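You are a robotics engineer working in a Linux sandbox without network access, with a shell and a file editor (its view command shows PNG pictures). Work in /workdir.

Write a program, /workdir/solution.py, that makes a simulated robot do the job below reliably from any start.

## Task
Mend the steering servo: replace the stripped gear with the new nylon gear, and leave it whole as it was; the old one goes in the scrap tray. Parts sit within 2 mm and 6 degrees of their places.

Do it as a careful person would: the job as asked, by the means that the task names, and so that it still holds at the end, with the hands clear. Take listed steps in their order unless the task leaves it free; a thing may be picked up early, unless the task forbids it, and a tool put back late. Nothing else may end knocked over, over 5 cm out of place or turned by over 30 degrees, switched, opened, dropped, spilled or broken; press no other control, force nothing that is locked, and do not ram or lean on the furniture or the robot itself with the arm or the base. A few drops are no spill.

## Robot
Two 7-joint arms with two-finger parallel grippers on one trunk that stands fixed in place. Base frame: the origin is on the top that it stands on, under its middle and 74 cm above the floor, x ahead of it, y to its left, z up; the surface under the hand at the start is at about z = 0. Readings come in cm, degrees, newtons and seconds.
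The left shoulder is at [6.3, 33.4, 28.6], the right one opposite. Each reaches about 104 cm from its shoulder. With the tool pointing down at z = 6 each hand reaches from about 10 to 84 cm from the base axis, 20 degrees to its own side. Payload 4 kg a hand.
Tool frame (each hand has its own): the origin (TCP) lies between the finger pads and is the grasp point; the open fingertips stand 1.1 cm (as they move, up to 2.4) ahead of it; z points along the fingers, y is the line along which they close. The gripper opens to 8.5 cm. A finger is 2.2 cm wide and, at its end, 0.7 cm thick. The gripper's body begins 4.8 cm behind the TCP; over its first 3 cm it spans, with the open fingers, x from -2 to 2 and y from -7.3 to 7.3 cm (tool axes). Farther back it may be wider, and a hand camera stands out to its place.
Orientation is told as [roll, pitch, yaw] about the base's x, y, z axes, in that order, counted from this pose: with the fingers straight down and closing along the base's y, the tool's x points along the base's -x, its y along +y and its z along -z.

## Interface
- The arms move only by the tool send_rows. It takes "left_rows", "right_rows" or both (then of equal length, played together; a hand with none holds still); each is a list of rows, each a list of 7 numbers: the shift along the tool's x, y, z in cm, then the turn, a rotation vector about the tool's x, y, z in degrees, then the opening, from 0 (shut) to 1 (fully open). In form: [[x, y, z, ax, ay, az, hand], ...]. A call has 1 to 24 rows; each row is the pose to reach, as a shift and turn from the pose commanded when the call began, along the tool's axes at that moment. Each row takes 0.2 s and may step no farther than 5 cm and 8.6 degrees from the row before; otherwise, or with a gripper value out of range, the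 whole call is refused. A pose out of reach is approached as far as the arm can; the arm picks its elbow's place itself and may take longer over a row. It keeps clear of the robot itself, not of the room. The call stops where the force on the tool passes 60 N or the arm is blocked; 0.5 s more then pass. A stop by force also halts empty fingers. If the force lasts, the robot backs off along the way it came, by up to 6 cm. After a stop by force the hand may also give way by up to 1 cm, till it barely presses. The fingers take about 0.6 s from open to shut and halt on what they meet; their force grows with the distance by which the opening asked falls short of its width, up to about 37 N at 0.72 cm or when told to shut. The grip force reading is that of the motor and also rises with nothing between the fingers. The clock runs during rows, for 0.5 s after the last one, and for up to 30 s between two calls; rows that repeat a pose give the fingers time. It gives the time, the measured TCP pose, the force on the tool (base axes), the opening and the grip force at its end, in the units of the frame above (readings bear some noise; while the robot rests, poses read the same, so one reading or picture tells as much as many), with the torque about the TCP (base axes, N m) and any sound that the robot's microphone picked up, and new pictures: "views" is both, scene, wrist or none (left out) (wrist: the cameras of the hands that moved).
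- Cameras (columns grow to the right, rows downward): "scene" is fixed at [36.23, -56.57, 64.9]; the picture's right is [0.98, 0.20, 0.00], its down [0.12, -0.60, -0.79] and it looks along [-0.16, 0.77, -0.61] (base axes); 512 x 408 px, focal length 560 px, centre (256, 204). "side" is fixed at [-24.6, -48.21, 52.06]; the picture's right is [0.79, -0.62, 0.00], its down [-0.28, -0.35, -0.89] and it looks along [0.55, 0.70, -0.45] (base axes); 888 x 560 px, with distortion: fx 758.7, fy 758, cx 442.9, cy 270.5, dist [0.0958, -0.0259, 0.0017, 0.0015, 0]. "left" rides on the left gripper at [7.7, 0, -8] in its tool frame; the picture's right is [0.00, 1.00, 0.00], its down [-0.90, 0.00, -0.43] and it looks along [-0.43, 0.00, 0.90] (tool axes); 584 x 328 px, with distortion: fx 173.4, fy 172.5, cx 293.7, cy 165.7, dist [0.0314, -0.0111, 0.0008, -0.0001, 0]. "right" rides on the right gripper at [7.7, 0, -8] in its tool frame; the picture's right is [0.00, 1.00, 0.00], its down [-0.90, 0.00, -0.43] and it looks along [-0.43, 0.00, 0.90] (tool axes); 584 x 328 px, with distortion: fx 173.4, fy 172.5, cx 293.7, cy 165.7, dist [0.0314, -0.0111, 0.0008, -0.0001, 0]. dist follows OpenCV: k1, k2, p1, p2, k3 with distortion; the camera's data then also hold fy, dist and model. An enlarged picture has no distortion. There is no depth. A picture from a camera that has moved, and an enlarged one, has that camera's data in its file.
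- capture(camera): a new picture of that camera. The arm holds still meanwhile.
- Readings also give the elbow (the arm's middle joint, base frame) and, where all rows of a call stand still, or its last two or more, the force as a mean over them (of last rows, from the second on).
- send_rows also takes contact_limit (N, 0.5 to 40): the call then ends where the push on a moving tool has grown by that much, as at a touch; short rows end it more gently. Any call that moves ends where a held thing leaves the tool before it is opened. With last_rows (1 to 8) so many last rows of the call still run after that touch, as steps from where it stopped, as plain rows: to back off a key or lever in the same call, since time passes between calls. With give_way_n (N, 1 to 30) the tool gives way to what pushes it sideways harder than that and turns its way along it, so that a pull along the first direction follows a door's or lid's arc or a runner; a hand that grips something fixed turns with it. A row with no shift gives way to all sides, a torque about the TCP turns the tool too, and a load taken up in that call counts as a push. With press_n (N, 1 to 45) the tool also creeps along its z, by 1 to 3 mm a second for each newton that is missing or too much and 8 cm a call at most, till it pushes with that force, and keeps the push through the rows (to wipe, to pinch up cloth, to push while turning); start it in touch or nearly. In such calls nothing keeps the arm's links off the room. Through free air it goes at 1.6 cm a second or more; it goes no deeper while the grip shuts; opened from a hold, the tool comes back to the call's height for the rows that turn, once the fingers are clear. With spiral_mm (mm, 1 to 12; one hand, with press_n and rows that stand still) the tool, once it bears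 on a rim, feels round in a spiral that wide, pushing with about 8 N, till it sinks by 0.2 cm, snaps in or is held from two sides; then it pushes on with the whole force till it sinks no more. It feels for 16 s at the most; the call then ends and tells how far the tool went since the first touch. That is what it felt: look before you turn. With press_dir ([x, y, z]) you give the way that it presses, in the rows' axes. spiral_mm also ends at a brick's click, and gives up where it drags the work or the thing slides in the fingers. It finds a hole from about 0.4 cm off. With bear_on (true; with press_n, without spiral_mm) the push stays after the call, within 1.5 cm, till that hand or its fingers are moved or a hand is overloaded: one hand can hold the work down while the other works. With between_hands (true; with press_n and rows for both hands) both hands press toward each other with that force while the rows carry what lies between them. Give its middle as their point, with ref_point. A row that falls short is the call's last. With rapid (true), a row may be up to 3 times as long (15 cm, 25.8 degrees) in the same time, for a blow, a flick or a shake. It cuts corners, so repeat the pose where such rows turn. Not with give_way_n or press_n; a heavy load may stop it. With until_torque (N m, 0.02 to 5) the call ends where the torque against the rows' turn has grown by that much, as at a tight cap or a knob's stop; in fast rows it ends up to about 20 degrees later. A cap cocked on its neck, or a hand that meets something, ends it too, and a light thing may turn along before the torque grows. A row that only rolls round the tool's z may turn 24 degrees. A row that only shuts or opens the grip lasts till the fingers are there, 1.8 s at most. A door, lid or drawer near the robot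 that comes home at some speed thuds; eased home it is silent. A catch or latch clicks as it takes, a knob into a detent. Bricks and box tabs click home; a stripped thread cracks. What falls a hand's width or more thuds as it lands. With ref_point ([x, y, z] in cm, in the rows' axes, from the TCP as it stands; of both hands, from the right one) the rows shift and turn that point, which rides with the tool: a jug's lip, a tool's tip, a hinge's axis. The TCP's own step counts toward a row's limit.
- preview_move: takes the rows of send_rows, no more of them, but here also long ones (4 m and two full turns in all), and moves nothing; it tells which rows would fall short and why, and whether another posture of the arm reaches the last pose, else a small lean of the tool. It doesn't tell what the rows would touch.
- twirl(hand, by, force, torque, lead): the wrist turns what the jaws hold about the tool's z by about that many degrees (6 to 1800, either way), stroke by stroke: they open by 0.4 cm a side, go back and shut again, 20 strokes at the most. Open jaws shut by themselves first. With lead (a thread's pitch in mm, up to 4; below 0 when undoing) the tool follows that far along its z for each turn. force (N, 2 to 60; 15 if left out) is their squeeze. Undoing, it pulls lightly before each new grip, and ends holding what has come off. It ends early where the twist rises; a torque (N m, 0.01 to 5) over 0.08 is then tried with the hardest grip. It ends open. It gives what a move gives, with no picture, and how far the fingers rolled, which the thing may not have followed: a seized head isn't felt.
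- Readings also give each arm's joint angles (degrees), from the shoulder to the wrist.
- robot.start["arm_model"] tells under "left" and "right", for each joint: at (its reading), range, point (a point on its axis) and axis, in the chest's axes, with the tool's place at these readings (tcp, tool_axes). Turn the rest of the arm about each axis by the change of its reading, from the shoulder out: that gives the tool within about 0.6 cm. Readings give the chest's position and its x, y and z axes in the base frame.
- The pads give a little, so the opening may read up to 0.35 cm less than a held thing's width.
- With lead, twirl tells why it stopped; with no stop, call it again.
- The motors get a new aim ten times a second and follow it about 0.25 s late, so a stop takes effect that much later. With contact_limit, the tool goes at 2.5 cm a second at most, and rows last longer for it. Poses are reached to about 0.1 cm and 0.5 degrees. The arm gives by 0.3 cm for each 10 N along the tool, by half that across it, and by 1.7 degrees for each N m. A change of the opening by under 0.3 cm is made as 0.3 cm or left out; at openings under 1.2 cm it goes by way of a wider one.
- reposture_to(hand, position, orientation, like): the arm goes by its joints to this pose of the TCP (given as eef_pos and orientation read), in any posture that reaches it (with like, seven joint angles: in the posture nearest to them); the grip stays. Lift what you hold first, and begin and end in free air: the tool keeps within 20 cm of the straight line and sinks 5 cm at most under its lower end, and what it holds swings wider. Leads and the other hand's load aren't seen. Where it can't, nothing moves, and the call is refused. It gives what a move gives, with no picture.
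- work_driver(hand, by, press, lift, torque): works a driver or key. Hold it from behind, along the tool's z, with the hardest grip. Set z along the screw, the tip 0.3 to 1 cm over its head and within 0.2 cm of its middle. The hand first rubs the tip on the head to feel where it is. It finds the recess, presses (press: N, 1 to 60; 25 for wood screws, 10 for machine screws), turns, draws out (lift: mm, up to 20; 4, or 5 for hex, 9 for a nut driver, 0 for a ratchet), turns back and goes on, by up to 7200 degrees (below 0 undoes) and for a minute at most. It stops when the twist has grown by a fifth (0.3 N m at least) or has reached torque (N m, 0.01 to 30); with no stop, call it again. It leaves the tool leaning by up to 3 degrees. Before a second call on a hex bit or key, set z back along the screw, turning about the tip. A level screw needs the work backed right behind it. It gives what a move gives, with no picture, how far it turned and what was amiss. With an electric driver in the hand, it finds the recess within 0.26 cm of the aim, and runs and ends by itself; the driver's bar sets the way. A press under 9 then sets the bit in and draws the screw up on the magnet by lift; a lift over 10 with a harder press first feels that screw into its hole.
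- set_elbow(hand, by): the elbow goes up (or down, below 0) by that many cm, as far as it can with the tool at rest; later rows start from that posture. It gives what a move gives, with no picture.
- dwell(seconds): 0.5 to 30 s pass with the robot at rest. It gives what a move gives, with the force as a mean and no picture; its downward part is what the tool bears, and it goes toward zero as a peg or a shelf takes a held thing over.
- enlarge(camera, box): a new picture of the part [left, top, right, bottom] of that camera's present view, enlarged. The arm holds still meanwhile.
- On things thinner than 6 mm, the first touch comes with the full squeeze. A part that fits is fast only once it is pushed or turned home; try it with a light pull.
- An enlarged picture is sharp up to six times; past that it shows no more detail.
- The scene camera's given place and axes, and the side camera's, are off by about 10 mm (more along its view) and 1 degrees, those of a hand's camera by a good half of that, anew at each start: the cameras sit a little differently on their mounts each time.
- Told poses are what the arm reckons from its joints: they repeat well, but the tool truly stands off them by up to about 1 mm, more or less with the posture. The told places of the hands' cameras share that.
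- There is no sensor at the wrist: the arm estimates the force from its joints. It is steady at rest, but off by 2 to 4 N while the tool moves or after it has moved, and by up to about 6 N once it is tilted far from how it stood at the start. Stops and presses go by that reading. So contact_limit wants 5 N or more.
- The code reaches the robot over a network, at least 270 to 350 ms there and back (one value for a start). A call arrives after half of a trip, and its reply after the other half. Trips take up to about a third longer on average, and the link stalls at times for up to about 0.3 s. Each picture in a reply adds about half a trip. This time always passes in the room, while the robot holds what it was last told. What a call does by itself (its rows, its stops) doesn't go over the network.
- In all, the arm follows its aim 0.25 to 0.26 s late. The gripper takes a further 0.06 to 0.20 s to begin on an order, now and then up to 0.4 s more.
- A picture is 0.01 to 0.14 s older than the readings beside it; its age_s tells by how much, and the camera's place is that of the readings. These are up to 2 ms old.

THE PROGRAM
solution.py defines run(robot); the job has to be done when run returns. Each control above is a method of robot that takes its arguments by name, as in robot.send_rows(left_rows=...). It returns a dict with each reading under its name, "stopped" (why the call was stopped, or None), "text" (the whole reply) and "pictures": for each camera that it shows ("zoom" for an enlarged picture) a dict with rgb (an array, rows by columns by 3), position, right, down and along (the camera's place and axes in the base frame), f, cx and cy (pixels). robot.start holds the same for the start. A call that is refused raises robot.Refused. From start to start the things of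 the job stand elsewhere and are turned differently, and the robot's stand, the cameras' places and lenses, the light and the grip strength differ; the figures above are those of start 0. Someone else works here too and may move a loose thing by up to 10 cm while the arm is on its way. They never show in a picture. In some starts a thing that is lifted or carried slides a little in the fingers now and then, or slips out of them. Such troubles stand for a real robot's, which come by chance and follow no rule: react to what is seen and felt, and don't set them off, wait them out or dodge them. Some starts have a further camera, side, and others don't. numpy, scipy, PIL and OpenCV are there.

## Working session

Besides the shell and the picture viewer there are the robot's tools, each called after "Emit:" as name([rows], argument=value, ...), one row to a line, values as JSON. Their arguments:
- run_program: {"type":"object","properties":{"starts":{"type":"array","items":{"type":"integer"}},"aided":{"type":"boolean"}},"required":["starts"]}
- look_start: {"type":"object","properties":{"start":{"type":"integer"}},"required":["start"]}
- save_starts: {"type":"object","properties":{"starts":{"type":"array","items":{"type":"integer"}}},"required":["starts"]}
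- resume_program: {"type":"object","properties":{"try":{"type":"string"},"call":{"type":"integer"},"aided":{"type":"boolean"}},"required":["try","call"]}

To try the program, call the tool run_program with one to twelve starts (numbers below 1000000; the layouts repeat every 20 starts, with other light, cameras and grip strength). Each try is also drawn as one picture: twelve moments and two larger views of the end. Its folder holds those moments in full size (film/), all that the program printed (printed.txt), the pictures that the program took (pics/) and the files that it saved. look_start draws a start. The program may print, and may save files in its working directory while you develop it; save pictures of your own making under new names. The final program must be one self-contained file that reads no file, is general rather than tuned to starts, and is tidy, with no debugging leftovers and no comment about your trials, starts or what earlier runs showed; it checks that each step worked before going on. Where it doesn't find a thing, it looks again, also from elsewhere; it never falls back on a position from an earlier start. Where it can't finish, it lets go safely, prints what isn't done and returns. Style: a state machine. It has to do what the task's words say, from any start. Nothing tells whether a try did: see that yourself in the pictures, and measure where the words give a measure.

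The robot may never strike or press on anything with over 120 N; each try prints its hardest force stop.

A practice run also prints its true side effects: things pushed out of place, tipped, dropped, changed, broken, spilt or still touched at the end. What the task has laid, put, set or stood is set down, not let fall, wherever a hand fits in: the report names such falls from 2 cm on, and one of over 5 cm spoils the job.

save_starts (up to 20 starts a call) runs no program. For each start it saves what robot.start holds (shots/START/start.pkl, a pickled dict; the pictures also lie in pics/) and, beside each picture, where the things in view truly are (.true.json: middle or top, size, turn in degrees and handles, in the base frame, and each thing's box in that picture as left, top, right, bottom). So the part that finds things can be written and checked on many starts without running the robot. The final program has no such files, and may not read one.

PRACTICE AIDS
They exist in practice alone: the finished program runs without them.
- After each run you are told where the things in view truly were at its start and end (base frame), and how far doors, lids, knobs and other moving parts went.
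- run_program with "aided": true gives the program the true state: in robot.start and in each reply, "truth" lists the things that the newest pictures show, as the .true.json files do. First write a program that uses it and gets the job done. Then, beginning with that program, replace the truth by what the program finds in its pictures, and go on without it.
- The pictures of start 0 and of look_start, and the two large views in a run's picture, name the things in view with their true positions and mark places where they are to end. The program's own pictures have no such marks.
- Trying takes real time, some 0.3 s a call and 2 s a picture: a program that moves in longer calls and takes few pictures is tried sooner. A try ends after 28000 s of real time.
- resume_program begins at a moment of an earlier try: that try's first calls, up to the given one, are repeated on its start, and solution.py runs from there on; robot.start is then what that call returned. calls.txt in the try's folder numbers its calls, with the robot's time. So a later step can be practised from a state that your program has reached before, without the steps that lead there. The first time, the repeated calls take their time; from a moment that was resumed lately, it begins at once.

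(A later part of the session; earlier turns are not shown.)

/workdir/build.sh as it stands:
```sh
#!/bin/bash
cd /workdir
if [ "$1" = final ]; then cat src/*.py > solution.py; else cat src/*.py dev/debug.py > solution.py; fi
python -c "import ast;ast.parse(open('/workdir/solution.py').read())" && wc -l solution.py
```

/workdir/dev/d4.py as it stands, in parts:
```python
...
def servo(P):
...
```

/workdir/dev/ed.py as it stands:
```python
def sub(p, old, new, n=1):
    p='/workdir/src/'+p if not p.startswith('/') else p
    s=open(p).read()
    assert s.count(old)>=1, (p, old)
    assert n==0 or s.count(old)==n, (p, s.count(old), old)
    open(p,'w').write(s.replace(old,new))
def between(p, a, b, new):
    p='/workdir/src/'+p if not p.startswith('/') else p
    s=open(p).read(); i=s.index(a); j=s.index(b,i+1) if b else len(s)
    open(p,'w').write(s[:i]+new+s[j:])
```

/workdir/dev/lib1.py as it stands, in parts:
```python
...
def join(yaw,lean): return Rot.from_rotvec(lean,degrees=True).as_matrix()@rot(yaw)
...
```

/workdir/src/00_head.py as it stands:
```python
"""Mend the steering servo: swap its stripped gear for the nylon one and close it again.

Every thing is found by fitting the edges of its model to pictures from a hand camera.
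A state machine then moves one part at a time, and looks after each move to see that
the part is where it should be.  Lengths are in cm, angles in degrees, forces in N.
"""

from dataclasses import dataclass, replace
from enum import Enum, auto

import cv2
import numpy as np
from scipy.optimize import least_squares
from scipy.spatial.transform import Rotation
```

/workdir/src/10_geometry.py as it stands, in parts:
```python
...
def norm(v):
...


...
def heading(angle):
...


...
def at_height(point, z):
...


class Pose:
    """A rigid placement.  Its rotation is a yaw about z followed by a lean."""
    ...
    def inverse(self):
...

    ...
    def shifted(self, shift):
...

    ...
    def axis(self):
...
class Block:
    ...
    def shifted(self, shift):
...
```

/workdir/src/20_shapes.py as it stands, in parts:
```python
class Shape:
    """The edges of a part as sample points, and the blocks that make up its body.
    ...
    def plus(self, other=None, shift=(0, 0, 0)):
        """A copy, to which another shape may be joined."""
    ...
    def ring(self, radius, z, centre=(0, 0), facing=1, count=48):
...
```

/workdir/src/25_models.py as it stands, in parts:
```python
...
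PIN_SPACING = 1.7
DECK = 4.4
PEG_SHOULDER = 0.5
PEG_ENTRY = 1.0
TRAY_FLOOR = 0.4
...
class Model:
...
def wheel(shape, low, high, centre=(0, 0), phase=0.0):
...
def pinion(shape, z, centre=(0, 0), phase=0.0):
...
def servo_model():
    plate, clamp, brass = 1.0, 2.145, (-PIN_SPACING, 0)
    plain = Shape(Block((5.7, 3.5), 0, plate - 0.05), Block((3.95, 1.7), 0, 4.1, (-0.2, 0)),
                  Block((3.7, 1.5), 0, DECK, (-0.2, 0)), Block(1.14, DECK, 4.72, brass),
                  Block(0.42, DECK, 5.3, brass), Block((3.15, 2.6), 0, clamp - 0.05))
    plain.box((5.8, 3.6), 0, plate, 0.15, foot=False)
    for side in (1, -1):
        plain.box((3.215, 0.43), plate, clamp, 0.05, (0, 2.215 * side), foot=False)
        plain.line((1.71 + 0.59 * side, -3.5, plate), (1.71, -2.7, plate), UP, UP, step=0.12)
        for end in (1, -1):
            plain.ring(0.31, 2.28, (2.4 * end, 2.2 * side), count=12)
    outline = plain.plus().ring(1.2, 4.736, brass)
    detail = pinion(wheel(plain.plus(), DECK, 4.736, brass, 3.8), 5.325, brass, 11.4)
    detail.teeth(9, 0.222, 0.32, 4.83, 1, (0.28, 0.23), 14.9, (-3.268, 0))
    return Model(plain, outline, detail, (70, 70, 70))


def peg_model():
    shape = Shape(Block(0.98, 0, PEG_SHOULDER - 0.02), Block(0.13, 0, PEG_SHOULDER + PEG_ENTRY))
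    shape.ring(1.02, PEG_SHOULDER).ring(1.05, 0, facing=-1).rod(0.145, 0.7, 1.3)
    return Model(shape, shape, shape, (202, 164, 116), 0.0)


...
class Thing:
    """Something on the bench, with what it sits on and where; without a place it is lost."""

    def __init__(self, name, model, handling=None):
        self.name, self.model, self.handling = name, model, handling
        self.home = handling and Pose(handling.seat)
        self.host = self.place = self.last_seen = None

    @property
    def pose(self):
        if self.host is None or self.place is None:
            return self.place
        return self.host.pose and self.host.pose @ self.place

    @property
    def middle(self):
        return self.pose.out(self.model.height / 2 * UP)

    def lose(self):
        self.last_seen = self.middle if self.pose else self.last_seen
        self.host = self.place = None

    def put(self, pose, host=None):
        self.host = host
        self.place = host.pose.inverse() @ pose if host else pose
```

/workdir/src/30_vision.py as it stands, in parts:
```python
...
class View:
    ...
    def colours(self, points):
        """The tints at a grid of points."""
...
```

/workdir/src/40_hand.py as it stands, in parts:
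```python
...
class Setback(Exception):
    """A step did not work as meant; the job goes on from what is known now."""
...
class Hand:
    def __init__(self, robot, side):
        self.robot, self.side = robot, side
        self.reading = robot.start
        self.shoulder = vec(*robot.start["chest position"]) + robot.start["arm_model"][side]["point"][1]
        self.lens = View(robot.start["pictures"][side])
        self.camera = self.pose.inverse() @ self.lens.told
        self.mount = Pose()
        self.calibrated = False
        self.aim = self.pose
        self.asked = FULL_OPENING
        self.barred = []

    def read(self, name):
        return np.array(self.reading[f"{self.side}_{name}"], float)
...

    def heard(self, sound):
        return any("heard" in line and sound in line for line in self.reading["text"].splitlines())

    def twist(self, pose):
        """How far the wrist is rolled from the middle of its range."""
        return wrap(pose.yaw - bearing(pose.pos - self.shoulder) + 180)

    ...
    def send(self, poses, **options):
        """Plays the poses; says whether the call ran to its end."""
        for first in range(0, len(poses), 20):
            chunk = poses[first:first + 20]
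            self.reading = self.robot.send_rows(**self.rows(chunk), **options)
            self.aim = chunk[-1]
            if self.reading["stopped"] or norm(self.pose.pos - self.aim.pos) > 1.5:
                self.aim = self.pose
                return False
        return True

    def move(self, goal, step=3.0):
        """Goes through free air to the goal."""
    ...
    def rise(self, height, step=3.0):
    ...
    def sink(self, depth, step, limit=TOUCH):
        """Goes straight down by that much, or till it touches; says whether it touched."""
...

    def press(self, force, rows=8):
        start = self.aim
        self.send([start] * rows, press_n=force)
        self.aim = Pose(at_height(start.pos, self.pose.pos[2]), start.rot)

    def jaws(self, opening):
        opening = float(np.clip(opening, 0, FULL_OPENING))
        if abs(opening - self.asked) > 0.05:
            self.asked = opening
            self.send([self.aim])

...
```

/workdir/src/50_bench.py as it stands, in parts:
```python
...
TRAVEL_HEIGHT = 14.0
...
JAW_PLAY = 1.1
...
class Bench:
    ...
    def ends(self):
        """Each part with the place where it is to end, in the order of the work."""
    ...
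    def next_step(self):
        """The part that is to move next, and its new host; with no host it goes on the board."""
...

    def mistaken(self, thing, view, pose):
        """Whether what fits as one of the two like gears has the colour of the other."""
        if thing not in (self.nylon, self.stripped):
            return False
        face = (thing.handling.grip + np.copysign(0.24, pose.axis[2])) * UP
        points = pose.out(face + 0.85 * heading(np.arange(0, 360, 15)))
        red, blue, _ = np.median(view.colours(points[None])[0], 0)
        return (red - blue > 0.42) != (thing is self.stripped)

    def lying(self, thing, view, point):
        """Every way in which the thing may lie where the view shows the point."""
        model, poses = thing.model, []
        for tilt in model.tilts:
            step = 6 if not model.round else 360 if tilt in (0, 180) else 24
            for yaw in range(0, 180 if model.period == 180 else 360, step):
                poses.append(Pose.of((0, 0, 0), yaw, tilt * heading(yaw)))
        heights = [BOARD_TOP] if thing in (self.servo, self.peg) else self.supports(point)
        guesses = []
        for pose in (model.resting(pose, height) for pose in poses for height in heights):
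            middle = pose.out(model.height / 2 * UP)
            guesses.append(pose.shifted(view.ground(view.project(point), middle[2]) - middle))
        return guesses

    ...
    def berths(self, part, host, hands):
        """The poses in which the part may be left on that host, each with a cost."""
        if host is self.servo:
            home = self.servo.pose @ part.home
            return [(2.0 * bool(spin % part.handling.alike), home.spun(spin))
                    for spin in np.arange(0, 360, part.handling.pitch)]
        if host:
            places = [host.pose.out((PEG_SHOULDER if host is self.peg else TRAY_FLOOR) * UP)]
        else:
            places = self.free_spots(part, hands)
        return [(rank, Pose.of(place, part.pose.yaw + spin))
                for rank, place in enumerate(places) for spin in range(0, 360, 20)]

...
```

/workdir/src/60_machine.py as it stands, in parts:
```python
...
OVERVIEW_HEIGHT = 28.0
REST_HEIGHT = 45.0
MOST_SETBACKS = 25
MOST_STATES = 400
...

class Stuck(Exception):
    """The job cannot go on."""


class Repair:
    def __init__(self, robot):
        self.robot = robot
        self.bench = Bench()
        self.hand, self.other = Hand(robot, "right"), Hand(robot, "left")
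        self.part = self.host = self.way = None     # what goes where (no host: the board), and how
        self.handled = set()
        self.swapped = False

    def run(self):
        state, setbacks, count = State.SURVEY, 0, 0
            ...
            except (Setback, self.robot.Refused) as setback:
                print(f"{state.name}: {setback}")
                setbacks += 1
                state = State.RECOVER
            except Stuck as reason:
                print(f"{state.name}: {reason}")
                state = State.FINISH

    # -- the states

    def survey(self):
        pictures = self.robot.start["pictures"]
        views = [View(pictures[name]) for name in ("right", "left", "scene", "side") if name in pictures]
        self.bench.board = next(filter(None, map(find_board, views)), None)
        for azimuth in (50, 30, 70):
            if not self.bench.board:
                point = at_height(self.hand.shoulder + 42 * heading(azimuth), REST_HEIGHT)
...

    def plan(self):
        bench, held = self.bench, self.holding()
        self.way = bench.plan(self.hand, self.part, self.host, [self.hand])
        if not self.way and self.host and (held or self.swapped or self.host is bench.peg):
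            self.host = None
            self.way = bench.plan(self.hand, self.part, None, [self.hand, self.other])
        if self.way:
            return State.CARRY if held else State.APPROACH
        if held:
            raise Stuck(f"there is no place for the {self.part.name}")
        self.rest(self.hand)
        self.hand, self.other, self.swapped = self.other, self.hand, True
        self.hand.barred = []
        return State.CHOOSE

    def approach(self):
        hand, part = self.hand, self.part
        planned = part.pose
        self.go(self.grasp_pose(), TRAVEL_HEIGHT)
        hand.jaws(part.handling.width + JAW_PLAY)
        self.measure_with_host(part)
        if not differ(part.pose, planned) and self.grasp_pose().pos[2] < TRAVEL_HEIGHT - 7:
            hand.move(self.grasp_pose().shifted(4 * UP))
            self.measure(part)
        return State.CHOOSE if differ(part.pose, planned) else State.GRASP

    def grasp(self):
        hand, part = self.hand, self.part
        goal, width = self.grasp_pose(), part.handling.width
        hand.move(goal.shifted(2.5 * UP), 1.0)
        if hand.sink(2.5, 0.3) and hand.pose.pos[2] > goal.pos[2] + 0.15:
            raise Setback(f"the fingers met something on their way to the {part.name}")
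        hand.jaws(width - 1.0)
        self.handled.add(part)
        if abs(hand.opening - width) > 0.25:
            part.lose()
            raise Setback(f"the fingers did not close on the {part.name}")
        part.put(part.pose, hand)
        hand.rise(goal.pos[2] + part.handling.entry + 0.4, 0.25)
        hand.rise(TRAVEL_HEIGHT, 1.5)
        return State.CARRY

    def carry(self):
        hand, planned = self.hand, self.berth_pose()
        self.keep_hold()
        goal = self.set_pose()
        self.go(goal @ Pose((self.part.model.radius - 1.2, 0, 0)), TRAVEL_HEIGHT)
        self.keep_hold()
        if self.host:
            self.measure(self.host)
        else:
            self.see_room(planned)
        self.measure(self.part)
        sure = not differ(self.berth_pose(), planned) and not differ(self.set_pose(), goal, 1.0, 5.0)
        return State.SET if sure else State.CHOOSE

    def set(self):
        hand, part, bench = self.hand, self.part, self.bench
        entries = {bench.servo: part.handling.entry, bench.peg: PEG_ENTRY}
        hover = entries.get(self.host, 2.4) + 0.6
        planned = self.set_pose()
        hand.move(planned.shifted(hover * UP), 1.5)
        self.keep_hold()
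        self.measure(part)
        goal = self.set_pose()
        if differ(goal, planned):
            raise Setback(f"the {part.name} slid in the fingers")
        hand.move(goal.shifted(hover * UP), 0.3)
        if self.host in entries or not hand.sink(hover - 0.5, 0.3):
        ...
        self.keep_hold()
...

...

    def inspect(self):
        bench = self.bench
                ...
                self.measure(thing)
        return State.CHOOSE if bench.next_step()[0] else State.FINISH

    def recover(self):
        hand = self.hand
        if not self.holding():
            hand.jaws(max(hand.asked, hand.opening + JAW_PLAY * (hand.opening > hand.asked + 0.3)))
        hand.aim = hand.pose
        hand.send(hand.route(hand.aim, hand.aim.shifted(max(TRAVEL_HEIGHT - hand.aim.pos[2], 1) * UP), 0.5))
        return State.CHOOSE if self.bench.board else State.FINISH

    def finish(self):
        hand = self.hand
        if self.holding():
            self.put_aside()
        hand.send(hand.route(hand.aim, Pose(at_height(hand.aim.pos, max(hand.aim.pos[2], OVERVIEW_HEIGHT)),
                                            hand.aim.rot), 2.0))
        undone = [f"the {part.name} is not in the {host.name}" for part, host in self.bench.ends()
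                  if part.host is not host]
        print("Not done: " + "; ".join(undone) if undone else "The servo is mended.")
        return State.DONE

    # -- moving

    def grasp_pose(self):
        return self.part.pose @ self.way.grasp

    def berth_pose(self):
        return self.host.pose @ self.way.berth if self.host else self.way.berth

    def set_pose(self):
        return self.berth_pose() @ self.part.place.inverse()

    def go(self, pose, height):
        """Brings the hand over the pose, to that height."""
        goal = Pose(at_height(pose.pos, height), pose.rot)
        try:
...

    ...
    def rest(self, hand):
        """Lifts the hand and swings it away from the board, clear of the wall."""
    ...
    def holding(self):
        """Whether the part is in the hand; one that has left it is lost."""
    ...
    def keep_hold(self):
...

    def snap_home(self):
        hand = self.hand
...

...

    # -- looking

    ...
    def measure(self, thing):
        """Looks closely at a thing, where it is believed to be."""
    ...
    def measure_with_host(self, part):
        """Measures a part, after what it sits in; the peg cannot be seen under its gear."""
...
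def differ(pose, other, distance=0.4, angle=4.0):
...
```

```bash
cd /workdir && cat > /tmp/e1.py <<'EOF'
import sys; sys.path.insert(0,'/workdir/dev')
from ed import *
sub('00_head.py','from dataclasses import dataclass, replace','from dataclasses import dataclass')

# servo: fewer samples on the brass teeth
between('25_models.py','    outline = plain.plus().ring(1.2, 4.736, brass)','def peg_model','''    outline = plain.plus().ring(1.2, 4.736, BRASS_GEAR[:2])
    teeth = pinion(wheel(Shape(), DECK, 4.736, brass, 3.8), 5.325, brass, 11.4)
    teeth.teeth(9, 0.222, 0.32, 4.83, 1, (0.28, 0.23), 14.9, (-3.268, 0))
    teeth.samples = teeth.samples[::3]
    return Model(plain, outline, plain.plus(teeth), (70, 70, 70))


''')
sub('25_models.py',"outline = plain.plus().ring(1.2, 4.736, BRASS_GEAR[:2])","outline = plain.plus().ring(1.2, 4.736, brass)")
sub('25_models.py',"1.0, 2.145, (-PIN_SPACING, 0)","1.0, 2.145, BRASS_GEAR[:2]")
sub('25_models.py',"DECK = 4.4\n","DECK = 4.4\nBRASS_GEAR = vec(-PIN_SPACING, 0, DECK + 0.2)\n")

# hand
sub('40_hand.py',"        self.barred = []\n\n    def read","        self.barred = []        # poses that proved to be out of reach\n        self.sounds = \"\"\n\n    def read")
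between('40_hand.py','    def heard(self','    def twist','''    @property
    def load(self):
        return -self.read("contact_force")[2]

''')
sub('40_hand.py',"            self.aim = chunk[-1]\n","""            self.sounds += "".join(line for line in self.reading["text"].splitlines() if "heard" in line)
            self.aim = chunk[-1]
""")
between('40_hand.py','    def press(self','    def jaws','''    def press(self, force):
        start = self.aim
        self.send([start] * 8, press_n=force)
        self.aim = Pose(at_height(start.pos, self.pose.pos[2]), start.rot)

    def feel_round(self, force):
        """Presses, and circles till what it holds finds its way in."""
        self.send([self.aim] * 4, press_n=force, spiral_mm=2)
        self.aim = Pose(self.pose.pos, self.aim.rot)

''')

# bench
between('50_bench.py','    def mistaken(self','    def lying','''    def mistaken(self, thing, view, pose):
        """Whether what fits as one of the two like gears is some other gear."""
        if thing not in (self.nylon, self.stripped):
            return False
        wheels = [gear.pose.out(gear.handling.grip * UP)
                  for gear in (self.nylon, self.stripped, self.output) if gear.pose and gear is not thing]
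        wheels += [self.servo.pose.out(BRASS_GEAR)] if self.servo.pose else []
        if any(norm(pose.out(thing.handling.grip * UP) - other) < 1.0 for other in wheels):
            return True
        if thing.pose:
            return False
        face = (thing.handling.grip + np.copysign(0.24, pose.axis[2])) * UP
        points = pose.out(face + 0.85 * heading(np.arange(0, 360, 15)))
        red, blue, _ = np.median(view.colours(points[None])[0], 0)
        return red - blue > 0.38 if thing is self.nylon else red - blue < 0.15

''')
sub('50_bench.py',"places = [host.pose.out((PEG_SHOULDER if host is self.peg else TRAY_FLOOR) * UP)]","places = [host.pose.out((PEG_SHOULDER if host is self.peg else TRAY_FLOOR + 0.4) * UP)]")

# machine
between('60_machine.py','MOST_SETBACKS','class Stuck','''SEATED = 0.2                # a part that stops less than this short of its seat is in it
SNAP_FORCES = (26, 32, 38)
HEAVY = 5.5                 # more load than this is no loose part
MOST_SETBACKS = 25
MOST_STATES = 400


class State(Enum):
    SURVEY = auto()         # find the board, and move the other hand out of the way
    CHOOSE = auto()         # decide what comes next
    SEARCH = auto()         # find a thing whose place is not known
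    CALIBRATE = auto()      # learn how the camera sits on the working hand
    PLAN = auto()           # choose the grasp and the place to go
    SWAP = auto()           # let the other hand take over the work
    APPROACH = auto()       # go over the part and measure it
    GRASP = auto()          # take it and draw it free
    CARRY = auto()          # bring it over its place and measure that
    ALIGN = auto()          # hold it just over its place and measure it again
    LAY = auto()            # lower it till it lies on the board or in the tray
    INSERT = auto()         # or lower it onto its pin till it is seated
    SNAP = auto()           # press the cover till it snaps home
    RELEASE = auto()        # let go, and see that it is where it should be
    INSPECT = auto()        # look over the finished work
    RECOVER = auto()        # get clear after a setback
    ABANDON = auto()        # set down what is in the hand
    WITHDRAW = auto()       # take the hand away
    REPORT = auto()
    DONE = auto()


AFTER_SETBACK = {State.SURVEY: State.WITHDRAW, State.RECOVER: State.CHOOSE,
                 State.ABANDON: State.WITHDRAW, State.WITHDRAW: State.REPORT}


''')
between('60_machine.py','        self.swapped = False\n\n    def run','    # -- the states','''        self.swaps = 0                              # since a part last reached its place

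    def run(self):
        state, setbacks, count = State.SURVEY, 0, 0
        while state is not State.DONE:
            count += 1
            try:
                if state is State.CHOOSE and (setbacks > MOST_SETBACKS or count > MOST_STATES):
                    raise Stuck("too many attempts")
                state = getattr(self, state.name.lower())()
            except (Setback, self.robot.Refused) as setback:
                print(f"{state.name}: {setback}")
                setbacks += 1
                state = AFTER_SETBACK.get(state, State.RECOVER)
            except Stuck as reason:
                print(f"{state.name}: {reason}")
                state = State.ABANDON

''')
between('60_machine.py','    def plan(self):','    def approach','''    def plan(self):
        bench, held = self.bench, self.holding()
        self.way = bench.plan(self.hand, self.part, self.host, [self.hand])
        if not self.way and self.host and (held or self.swaps or self.host is bench.peg):
            self.host = None
            self.way = bench.plan(self.hand, self.part, None, [self.hand, self.other])
        if self.way:
            return State.CARRY if held else State.APPROACH
        if held or self.swaps > 3:
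            raise Stuck(f"there is no way to move the {self.part.name}")
        return State.SWAP

    def swap(self):
        self.rest(self.hand)
        self.hand, self.other = self.other, self.hand
        self.hand.barred = []
        self.swaps += 1
        return State.CHOOSE

''')
between('60_machine.py','        part.put(part.pose, hand)\n','    def carry','''        hand.sounds = ""
        hand.rise(goal.pos[2] + min(part.handling.entry, 1.7) + 0.4, 0.25)
        if hand.load > HEAVY and "pop" not in hand.sounds:
            hand.move(goal, 0.25)
            raise Setback(f"the {part.name} does not come free")
        part.put(hand.aim @ self.way.grasp.inverse(), hand)
        hand.rise(goal.pos[2] + part.handling.entry + 0.4, 0.25)
        hand.rise(TRAVEL_HEIGHT, 1.5)
        return State.CARRY

''')
sub('60_machine.py',"""        sure = not differ(self.berth_pose(), planned) and not differ(self.set_pose(), goal, 1.0, 5.0)
        return State.SET if sure else State.CHOOSE
""","""        slack = 1.5 if self.host is self.bench.tray else 0.4
        moved = differ(self.berth_pose(), planned, slack, 10 * slack)
        return State.CHOOSE if moved or differ(self.set_pose(), goal, 0.6 + slack, 1 + 10 * slack) else State.ALIGN
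""")
between('60_machine.py','    def set(self):','    def inspect','''    def align(self):
        hand, part, bench = self.hand, self.part, self.bench
        entries = {bench.servo: part.handling.entry, bench.peg: PEG_ENTRY}
        hover = (entries.get(self.host, 2.4) + 0.6) * UP
        planned = self.set_pose()
        hand.move(planned.shifted(hover), 1.5)
        self.keep_hold()
        self.measure(part)
        if differ(self.set_pose(), planned):
            raise Setback(f"the {part.name} slid in the fingers")
        hand.move(self.set_pose().shifted(hover), 0.3)
        hand.sounds = ""
        return State.INSERT if self.host in entries else State.LAY

    def lay(self):
        slack = 1.4 if self.host is self.bench.tray else 0.6
        touched = self.hand.sink(self.gap() - slack, 0.3) or self.hand.sink(2 * slack, 0.12)
        self.keep_hold()
        if not touched or self.gap() > slack:
            raise Setback(f"the {self.part.name} did not come to rest in its place")
        return State.RELEASE

    def insert(self):
        hand, part = self.hand, self.part
        snaps = part.handling.snaps and self.host is self.bench.servo
        hand.sink(self.gap() + 0.6, 0.12)
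        self.keep_hold()
        if self.gap() > SEATED:
            hand.feel_round(12 if snaps else 8)
            self.keep_hold()
        if self.gap() > SEATED and "snap" not in hand.sounds:
            raise Setback(f"the {part.name} stopped {self.gap():.1f} cm short of its seat")
        return State.SNAP if snaps else State.RELEASE

    def snap(self):
        for force in SNAP_FORCES:
            if "snap" not in self.hand.sounds:
                self.hand.press(force)
        if "snap" not in self.hand.sounds:
            raise Setback(f"the {self.part.name} did not snap home")
        return State.RELEASE

    def release(self):
        hand, part = self.hand, self.part
        part.put(self.berth_pose(), self.host)
        hand.jaws(part.handling.width + JAW_PLAY)
        hand.rise(hand.aim.pos[2] + 2.5, 0.6)
        hand.rise(TRAVEL_HEIGHT)
        self.measure_with_host(part)
        if self.host and part.host is not self.host:
            raise Setback(f"the {part.name} is not where it should be")
        self.swaps *= self.host is None
        return State.CHOOSE

''')
sub('60_machine.py',"return State.CHOOSE if bench.next_step()[0] else State.FINISH","return State.CHOOSE if bench.next_step()[0] else State.WITHDRAW")
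between('60_machine.py','    def recover(self):','    # -- moving','''    def recover(self):
        hand = self.hand
        if not self.holding():
            hand.jaws(max(hand.asked, hand.opening + JAW_PLAY * (hand.opening > hand.asked + 0.3)))
        hand.aim = hand.pose
        hand.rise(TRAVEL_HEIGHT, 0.5)
        return State.CHOOSE

    def abandon(self):
        hand = self.hand
        if self.holding():
            self.host, self.way = None, self.bench.plan(hand, self.part, None, [hand])
            if self.way:
                self.go(self.set_pose(), TRAVEL_HEIGHT)
        return State.WITHDRAW

    def withdraw(self):
        hand = self.hand
        if self.holding():
            hand.sink(hand.aim.pos[2], 0.3)
            self.part.lose()
            hand.jaws(hand.opening + JAW_PLAY)
        hand.rise(OVERVIEW_HEIGHT, 2.0)
        return State.REPORT

    def report(self):
        undone = [f"the {part.name} is not in the {host.name}" for part, host in self.bench.ends()
                  if part.host is not host]
        print("Not done: " + "; ".join(undone) if undone else "The servo is mended.")
        return State.DONE

''')
sub('60_machine.py',"    def go(self, pose, height):","""    def gap(self):
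        \"\"\"How far the part in the hand is above its place.\"\"\"
        return self.hand.pose.pos[2] - self.set_pose().pos[2]

    def go(self, pose, height):""")
between('60_machine.py','    def snap_home','    # -- looking','')
EOF
python /tmp/e1.py && ./build.sh && sed -n 1,400p src/60_machine.py | grep -n "def grasp(self" -A28
```

```text
1635 solution.py
165:    def grasp(self):
166-        hand, part = self.hand, self.part
167-        goal, width = self.grasp_pose(), part.handling.width
168-        hand.move(goal.shifted(2.5 * UP), 1.0)
169-        if hand.sink(2.5, 0.3) and hand.pose.pos[2] > goal.pos[2] + 0.15:
170-            raise Setback(f"the fingers met something on their way to the {part.name}")
171-        hand.jaws(width - 1.0)
172-        self.handled.add(part)
173-        if abs(hand.opening - width) > 0.25:
174-            part.lose()
175-            raise Setback(f"the fingers did not close on the {part.name}")
176-        hand.sounds = ""
177-        hand.rise(goal.pos[2] + min(part.handling.entry, 1.7) + 0.4, 0.25)
178-        if hand.load > HEAVY and "pop" not in hand.sounds:
179-            hand.move(goal, 0.25)
180-            raise Setback(f"the {part.name} does not come free")
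181-        part.put(hand.aim @ self.way.grasp.inverse(), hand)
182-        hand.rise(goal.pos[2] + part.handling.entry + 0.4, 0.25)
183-        hand.rise(TRAVEL_HEIGHT, 1.5)
184-        return State.CARRY
185-
186-    def carry(self):
187-        hand, planned = self.hand, self.berth_pose()
188-        self.keep_hold()
189-        goal = self.set_pose()
190-        self.go(goal @ Pose((self.part.model.radius - 1.2, 0, 0)), TRAVEL_HEIGHT)
191-        self.keep_hold()
192-        if self.host:
193-            self.measure(self.host)
```

```bash
cd /workdir && cat > /tmp/e2.py <<'EOF'
import sys; sys.path.insert(0,'/workdir/dev')
from ed import *
between('60_machine.py','        hand.sounds = ""\n        hand.rise(goal.pos[2] + min','        hand.rise(goal.pos[2] + part.handling.entry + 0.4, 0.25)','''        pose, host = part.pose, part.host
        part.put(pose, hand)
        if host and part.handling.snaps and not self.comes_free():
            part.put(pose, host)
            raise Setback(f"the {part.name} does not come free")
''')
between('60_machine.py','        slack = 1.5 if self.host','    def align','''        moved = differ(self.berth_pose(), planned, 1.5, 8.0)
        slid = differ(self.part.place.inverse(), self.way.grasp, 0.5, 5.0)
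        return State.CHOOSE if moved or slid else State.ALIGN

''')
sub('60_machine.py',"""        goal = self.set_pose()
        self.go(goal @ Pose((self.part.model.radius - 1.2, 0, 0)), TRAVEL_HEIGHT)
""","""        self.go(self.set_pose() @ Pose((self.part.model.radius - 1.2, 0, 0)), TRAVEL_HEIGHT)
""")
between('60_machine.py','    def lay(self):','    def insert','''    def lay(self):
        touched = self.hand.sink(self.gap() - 0.8, 0.3) or self.hand.sink(2.8, 0.12)
        self.keep_hold()
        if not touched or self.gap() > 0.8:
            raise Setback(f"the {self.part.name} did not come to rest in its place")
        return State.RELEASE

''')
sub('60_machine.py','''        if "snap" not in self.hand.sounds:
            raise Setback(f"the {self.part.name} did not snap home")''','''        if "snap" not in self.hand.sounds and self.comes_free():
            raise Setback(f"the {self.part.name} did not snap home")''')
sub('60_machine.py',"        self.swaps *= self.host is None\n","        self.swaps = 0\n")
sub('60_machine.py',"held or self.swaps > 3","held or self.swaps > 2")
sub('60_machine.py',"# since a part last reached its place","# since a part was last moved")
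sub('60_machine.py',"MOST_STATES = 400","MOST_STATES = 320")
sub('60_machine.py',"""        return self.host.pose @ self.way.berth if self.host else self.way.berth
""","""        if not self.host:
            return self.way.berth
        pose = self.host.pose @ self.way.berth
        return Pose.of(pose.pos, pose.yaw)
""")
sub('60_machine.py',"    # -- looking",'''    def comes_free(self):
        """Pulls at the part; one that is fast to the servo is lowered again."""
        hand, start = self.hand, self.hand.aim
        hand.sounds = ""
        hand.rise(start.pos[2] + 1.25, 0.25)
        if "pop" in hand.sounds or hand.load < HEAVY:
            return True
        hand.move(start, 0.25)
        return False

    # -- looking''')
EOF
python /tmp/e2.py && ./build.sh && grep -n "def keep_hold" -A20 src/60_machine.py
```

```text
1645 solution.py
358:    def keep_hold(self):
359-        if not self.holding():
360-            raise Setback(f"the {self.part.name} left the fingers")
361-
362-    def comes_free(self):
363-        """Pulls at the part; one that is fast to the servo is lowered again."""
364-        hand, start = self.hand, self.hand.aim
365-        hand.sounds = ""
366-        hand.rise(start.pos[2] + 1.25, 0.25)
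367-        if "pop" in hand.sounds or hand.load < HEAVY:
368-            return True
369-        hand.move(start, 0.25)
370-        return False
371-
372-    # -- looking
373-
374-    def fit(self, thing, view, guesses, radius):
375-        """Fits the thing to the view and notes its place; says whether it was there."""
376-        bench, held = self.bench, thing.host is self.hand
377-        model = bench.appearance(thing)
378-        cover = bench.solids(guesses[0].pos, [thing, *(bench.seated() if thing is bench.servo else ())])
```

Emit:
run_program(starts=[100,101,103,104,105,106,107,109,110,111,113,117])

```text
start 100: the program ran to its end; ended at 476 s after 296 calls; force stops 1, the hardest at 60 N; side effects: none; picture: runs/017_start100/film.png
truly, at the start (base frame, cm): steering servo middle [27.2, 9.8, 4.2], turned -100.0 degrees; nylon gear middle [23.6, -11.6, 1.9], turned -4.0 degrees; gear cover middle [27.3, 10.0, 6.5], turned -100.0 degrees; blue servo horn middle [26.9, 8.1, 8.5], turned -100.0 degrees; scrap tray top [14.4, -2.9, 1.1], turned -15.0 degrees; leaflet middle [50.9, 12.0, 13.3], turned -94.0 degrees; repair board middle [25.9, 6.4, 1.4], turned -86.0 degrees; scrap tray middle [14.3, -2.9, 2.0], turned -15.0 degrees; teal club t-shirt middle [28.2, 60.2, 4.3], its own corners (two of the hem, then the upper outer ends) [[27.5, 72.7, 0.9], [29.8, 58.2, 0.2], [17.6, 69.9, 0.3], [34.4, 68.4, 0.1]], the middle of its top edge [25.3, 47.2, 1.1], 13% lying open
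truly, at the end (base frame, cm): steering servo middle [27.3, 9.8, 4.2], turned -99.0 degrees; nylon gear middle [27.4, 9.7, 6.3], turned 21.0 degrees; gear cover middle [27.4, 10.0, 6.5], turned -99.0 degrees; blue servo horn middle [27.1, 8.1, 8.5], turned -98.0 degrees; stripped gear middle [12.2, -4.0, 1.7], turned -94.0 degrees; scrap tray top [12.9, -4.2, 1.0], turned 1.0 degrees; repair board middle [25.9, 6.4, 1.4], turned -86.0 degrees; leaflet middle [50.9, 12.0, 13.3], turned -94.0 degrees; scrap tray middle [12.8, -4.2, 1.9], turned 1.0 degrees; teal club t-shirt middle [28.2, 60.2, 4.3], its own corners (two of the hem, then the upper outer ends) [[27.5, 72.7, 0.9], [29.8, 58.2, 0.2], [17.6, 69.9, 0.3], [34.4, 68.4, 0.1]], the middle of its top edge [25.3, 47.2, 1.1], 13% lying open
03 -0.05 -0.01] F [ 0.  -0.7 -2. ] w 2.53 ['stops so far: 1, the hardest at 60 N']
 450.1 INSERT right servo horn -> servo
      send {'contact_limit': 6.0} at [27.11  8.09 10.61] err [0.04 0.07 0.76] F [ 0.  -1.4 -0.7] w 2.53 ['stops so far: 1, the hardest at 60 N', "stopped in row 16 (right hand): the force on the tool changed by as much as was asked; the commanded pose now lies on the row's line, as far along as the tool got"]
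 454.1 RELEASE right servo horn -> servo
      send  at [27.1   8.09 10.61] err [0.03 0.07 0.  ] F [-0.1 -1.3 -1.2] w 3.71 ['stops so far: 1, the hardest at 60 N']
      send  at [27.1   8.05 13.18] err [0.03 0.03 0.07] F [ 0.3 -0.3 -3.8] w 3.71 ['stops so far: 1, the hardest at 60 N']
      send  at [27.09  8.01 13.95] err [ 0.01 -0.02 -0.05] F [ 0.2 -0.7 -3.1] w 3.71 ['stops so far: 1, the hardest at 60 N']
      L067 n=1 share 0.70 [27.45  9.75  1.1 ] yaw -98.7 tilt 0.0 (0.1s)
      L068 n=1 share 0.92 [27.2   8.14  8.02] yaw -98.4 tilt 0.4 (0.2s)
         servo horn in servo: [ 1.72 -0.02  6.79] yaw 0.3 tilt 0.0 
 458.7 INSPECT right None -> None
      send  at [27.09  8.03 13.96] err [ 0.01  0.01 -0.02] F [ 0.3 -0.7 -3.1] w 8.51 ['stops so far: 1, the hardest at 60 N']
      send  at [27.11  8.04 16.01] err [0.03 0.02 0.01] F [-0.1 -0.2 -2.3] w 8.51 ['stops so far: 1, the hardest at 60 N']
      send  at [13.4  -3.77 16.01] err [ 0.04 -0.05  0.01] F [ 0.1  0.1 -2.7] w 8.51 ['stops so far: 1, the hardest at 60 N']
      L069 n=1 share 0.65 [13.02 -3.76  0.97] yaw -179.1 tilt 7.4 (0.1s)
      L070 n=1 share 0.71 [12.43 -4.04  0.89] yaw -80.8 tilt 7.7 (0.2s)
         stripped gear in scrap tray: [0.6  0.27 0.01] yaw 98.4 tilt 2.1 
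      send  at [27.49  9.78 16.01] err [0.04 0.03 0.01] F [-0.5 -1.5 -3. ] w 8.51 ['stops so far: 1, the hardest at 60 N']
      send  at [27.46  9.76 16.03] err [0.01 0.01 0.03] F [-0.5 -1.5 -3. ] w 8.51 ['stops so far: 1, the hardest at 60 N']
      L071 n=1 share 0.79 [27.45  9.75  1.1 ] yaw -99.3 tilt 0.0 (0.1s)
      L072 n=1 share 0.88 [27.49  9.95  5.27] yaw -99.0 tilt 0.6 (0.1s)
         gear cover in servo: [-0.19  0.01  4.08] yaw 0.3 tilt 0.0 
      L073 n=1 share 0.92 [27.17  8.1   7.97] yaw -98.4 tilt 0.2 (0.2s)
         servo horn in servo: [ 1.72 -0.01  6.79] yaw 0.8 tilt 0.0 
 471.3 WITHDRAW right None -> None
      send  at [27.41  9.77 27.99] err [-0.05  0.01 -0.01] F [-2.1  0.1 -3.4] w 8.51 ['stops so far: 1, the hardest at 60 N']
 475.6 REPORT right None -> None
The servo is mended.

start 101: the program ran to its end; ended at 355 s after 292 calls; force stops 0; side effects: none; picture: runs/017_start101/film.png
truly, at the start (base frame, cm): steering servo middle [35.2, 24.0, 4.2], turned -164.0 degrees; nylon gear middle [20.5, 1.9, 1.9], turned 172.0 degrees; gear cover middle [35.4, 24.0, 6.5], turned -164.0 degrees; blue servo horn middle [33.6, 23.5, 8.5], turned -164.0 degrees; scrap tray top [7.1, 8.2, 1.5], turned -55.0 degrees; leaflet middle [44.6, 1.8, 13.3], turned -137.0 degrees; repair board middle [26.2, 16.6, 1.4], turned -132.0 degrees; scrap tray middle [7.1, 8.2, 2.4], turned -55.0 degrees; teal club t-shirt middle [62.4, 51.0, 4.3], its own corners (two of the hem, then the upper outer ends) [[70.8, 60.3, 0.9], [62.2, 48.4, 0.2], [61.9, 65.3, 0.3], [72.7, 52.3, 0.1]], the middle of its top edge [51.2, 43.8, 1.1], 13% lying open
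truly, at the end (base frame, cm): steering servo middle [35.2, 23.8, 4.2], turned -164.0 degrees; brass gear middle [36.8, 24.2, 6.0], turned -163.0 degrees; nylon gear middle [23.8, 20.1, 1.9], turned 165.0 degrees; output gear middle [16.3, 10.7, 3.3], turned -157.0 degrees; gear cover middle [26.0, 11.5, 2.4], turned -163.0 degrees; blue servo horn middle [31.8, 33.1, 1.8], turned -164.0 degrees; stripped gear middle [7.4, 8.4, 2.3], turned -143.0 degrees; scrap tray top [7.1, 8.2, 1.5], turned -55.0 degrees; repair board middle [26.2, 16.6, 1.4], turned -132.0 degrees; scrap tray middle [7.1, 8.2, 2.4], turned -55.0 degrees; leaflet middle [44.6, 1.8, 13.3], turned -137.0 degrees
 servo
      L103 n=1 share 0.70 [35.29 23.66  1.1 ] yaw -163.3 tilt 0.0 (0.1s)
      L104 n=1 share 0.25 [35.35 23.86 11.55] yaw -1.8 tilt 3.9 (0.1s)
      L105 n=26 share 0.25 [35.35 23.86 11.55] yaw -1.8 tilt 3.9 (0.3s)
CARRY: the nylon gear cannot be made out in the fingers
 324.1 RECOVER right nylon gear -> servo
 324.1 PLAN right nylon gear -> servo
      grasp [35.07 23.55 14.07] yaw -163.5 tilt 0.6 berth [35.29 23.66  5.5 ] yaw 0.3 tilt 0.0 goal [34.9  23.52  8.05] yaw -163.3 tilt 0.3 (0.0s)
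 324.1 CARRY right nylon gear -> servo
      L106 n=1 share 0.67 [35.28 23.68  1.1 ] yaw -163.3 tilt 0.0 (0.1s)
      L107 n=1 share 0.22 [35.26 23.4  11.53] yaw 9.1 tilt 2.2 (0.1s)
      L108 n=26 share 0.23 [34.8  23.71 11.01] yaw 0.6 tilt 3.3 (0.3s)
CARRY: the nylon gear cannot be made out in the fingers
 328.4 RECOVER right nylon gear -> servo
 328.4 PLAN right nylon gear -> servo
      grasp [34.94 23.54 13.93] yaw -163.0 tilt 0.3 berth [35.28 23.67  5.5 ] yaw 0.3 tilt 0.0 goal [34.9  23.54  8.05] yaw -163.2 tilt 0.3 (0.0s)
 328.4 CARRY right nylon gear -> servo
      L109 n=1 share 0.69 [35.3  23.66  1.1 ] yaw -163.3 tilt 0.0 (0.1s)
      L110 n=1 share 0.18 [35.12 23.89 11.66] yaw -5.3 tilt 1.8 (0.1s)
      L111 n=26 share 0.20 [34.71 23.74 10.96] yaw -0.7 tilt 3.3 (0.2s)
CARRY: the nylon gear cannot be made out in the fingers
 331.5 RECOVER right nylon gear -> servo
 331.5 PLAN right nylon gear -> servo
      grasp [34.92 23.52 14.04] yaw -163.4 tilt 0.5 berth [35.29 23.66  5.5 ] yaw 0.3 tilt 0.0 goal [34.91 23.52  8.05] yaw -163.3 tilt 0.3 (0.0s)
 331.5 CARRY right nylon gear -> servo
      L112 n=1 share 0.68 [35.29 23.64  1.1 ] yaw -163.3 tilt 0.0 (0.1s)
      L113 n=1 share 0.21 [35.28 23.48 11.43] yaw 7.0 tilt 1.6 (0.1s)
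      L114 n=26 share 0.19 [34.7  23.69 10.98] yaw -0.7 tilt 2.9 (0.2s)
CARRY: the nylon gear cannot be made out in the fingers
 335.8 RECOVER right nylon gear -> servo
CHOOSE: too many attempts
 335.8 ABANDON right nylon gear -> servo
 340.9 WITHDRAW right nylon gear -> None
      send {'contact_limit': 6.0} at [23.52 20.36  3.51] err [0.08 0.14 3.51] F [ 0.4 -0.5  1.1] w 2.29 ["stopped in row 18 (right hand): the force on the tool changed by as much as was asked; the commanded pose now lies on the row's line, as far along as the tool got"]
 355.3 REPORT right nylon gear -> None
Not done: the nylon gear is not in the servo; the output gear is not in the servo; the gear cover is not in the servo; the servo horn is not in the servo

start 103: the program ran to its end; ended at 396 s after 270 calls; force stops 0; side effects: none; picture: runs/017_start103/film.png
truly, at the start (base frame, cm): steering servo middle [27.1, -4.2, 4.2], turned -137.0 degrees; nylon gear middle [20.5, 4.1, 1.9], turned 103.0 degrees; gear cover middle [27.3, -4.1, 6.5], turned -137.0 degrees; blue servo horn middle [25.9, -5.4, 8.5], turned -137.0 degrees; scrap tray top [35.3, 6.8, 1.5], turned -150.0 degrees; leaflet middle [45.3, -14.7, 13.3], turned -139.0 degrees; scrap tray middle [35.3, 6.8, 2.4], turned -150.0 degrees; teal club t-shirt middle [62.4, 36.8, 4.3], its own corners (two of the hem, then the upper outer ends) [[70.8, 46.1, 0.9], [62.2, 34.3, 0.2], [61.9, 51.2, 0.3], [72.7, 38.2, 0.1]], the middle of its top edge [51.2, 29.7, 1.1], 13% lying open; repair board middle [26.7, 0.1, 1.4], turned -132.0 degrees
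truly, at the end (base frame, cm): steering servo middle [27.1, -4.3, 4.2], turned -137.0 degrees; nylon gear middle [27.1, -4.3, 6.3], turned -17.0 degrees; gear cover middle [27.3, -4.2, 6.5], turned -137.0 degrees; blue servo horn middle [25.9, -5.5, 8.5], turned -137.0 degrees; stripped gear middle [35.2, 7.0, 2.3], turned -57.0 degrees; scrap tray top [35.3, 6.9, 1.5], turned -150.0 degrees; repair board middle [26.8, 0.1, 1.4], turned -132.0 degrees; leaflet middle [45.3, -14.7, 13.3], turned -139.0 degrees; scrap tray middle [35.3, 6.9, 2.4], turned -150.0 degrees
.5 RELEASE right gear cover -> servo
      L054 n=1 share 0.77 [27.18 -4.3   1.1 ] yaw -136.7 tilt 0.0 (0.1s)
      L055 n=1 share 0.85 [27.33 -4.18  5.18] yaw -136.9 tilt 1.3 (0.1s)
         gear cover in servo: [-0.2   0.    4.08] yaw -0.2 tilt 0.0 
 345.7 PLAN right servo horn -> servo
      grasp [31.7  15.84  3.8 ] yaw -126.8 tilt 0.0 berth [25.94 -5.46  7.89] yaw -136.8 tilt 0.0 goal [25.94 -5.46 10.59] yaw -126.7 tilt 0.0 (0.8s)
 345.7 APPROACH right servo horn -> servo
      L056 n=1 share 0.88 [31.7  15.79  1.06] yaw -136.9 tilt 0.9 (0.1s)
      L057 n=1 share 0.93 [31.74 15.81  1.15] yaw -136.9 tilt 0.2 (0.1s)
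 354.2 GRASP right servo horn -> servo
      send {'contact_limit': 6.0} at [31.7 15.8  3.8] err [-0.02 -0.    0.01] F [0.1 1.5 0.5] w 3.7 
 364.6 CARRY right servo horn -> servo
      L058 n=1 share 0.79 [27.2  -4.27  1.1 ] yaw -136.8 tilt 0.0 (0.1s)
      L059 n=1 share 0.91 [25.88 -5.46 11.44] yaw -137.0 tilt 0.3 (0.2s)
         servo horn in hand: [-0.09 -0.   -2.62] yaw -10.1 tilt 0.1 [ 0.04  0.1  -0.  ]
 367.3 ALIGN right servo horn -> servo
      L060 n=1 share 0.90 [25.92 -5.46  9.45] yaw -136.9 tilt 0.2 (0.1s)
         servo horn in hand: [-0.04 -0.02 -2.58] yaw -10.0 tilt 0.2 [ 0.12  0.1  -0.  ]
 372.2 INSERT right servo horn -> servo
      send {'contact_limit': 6.0} at [26.01 -5.45 10.56] err [0.06 0.03 0.73] F [0.7 0.3 0. ] w 2.51 ["stopped in row 15 (right hand): the force on the tool changed by as much as was asked; the commanded pose now lies on the row's line, as far along as the tool got"]
 376.0 RELEASE right servo horn -> servo
      L061 n=1 share 0.75 [27.2  -4.27  1.1 ] yaw -136.6 tilt 0.0 (0.1s)
      L062 n=1 share 0.92 [25.99 -5.42  7.93] yaw -137.1 tilt 0.3 (0.2s)
         servo horn in servo: [1.69 0.03 6.79] yaw -0.3 tilt 0.0 
 380.8 INSPECT right None -> None
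      L063 n=1 share 0.86 [35.35  6.93  1.37] yaw 30.0 tilt 2.0 (0.1s)
      L064 n=1 share 0.69 [35.24  6.97  1.42] yaw -43.4 tilt 0.1 (0.2s)
         stripped gear in scrap tray: [-0.17  0.04 -0.27] yaw -73.5 tilt 2.0 
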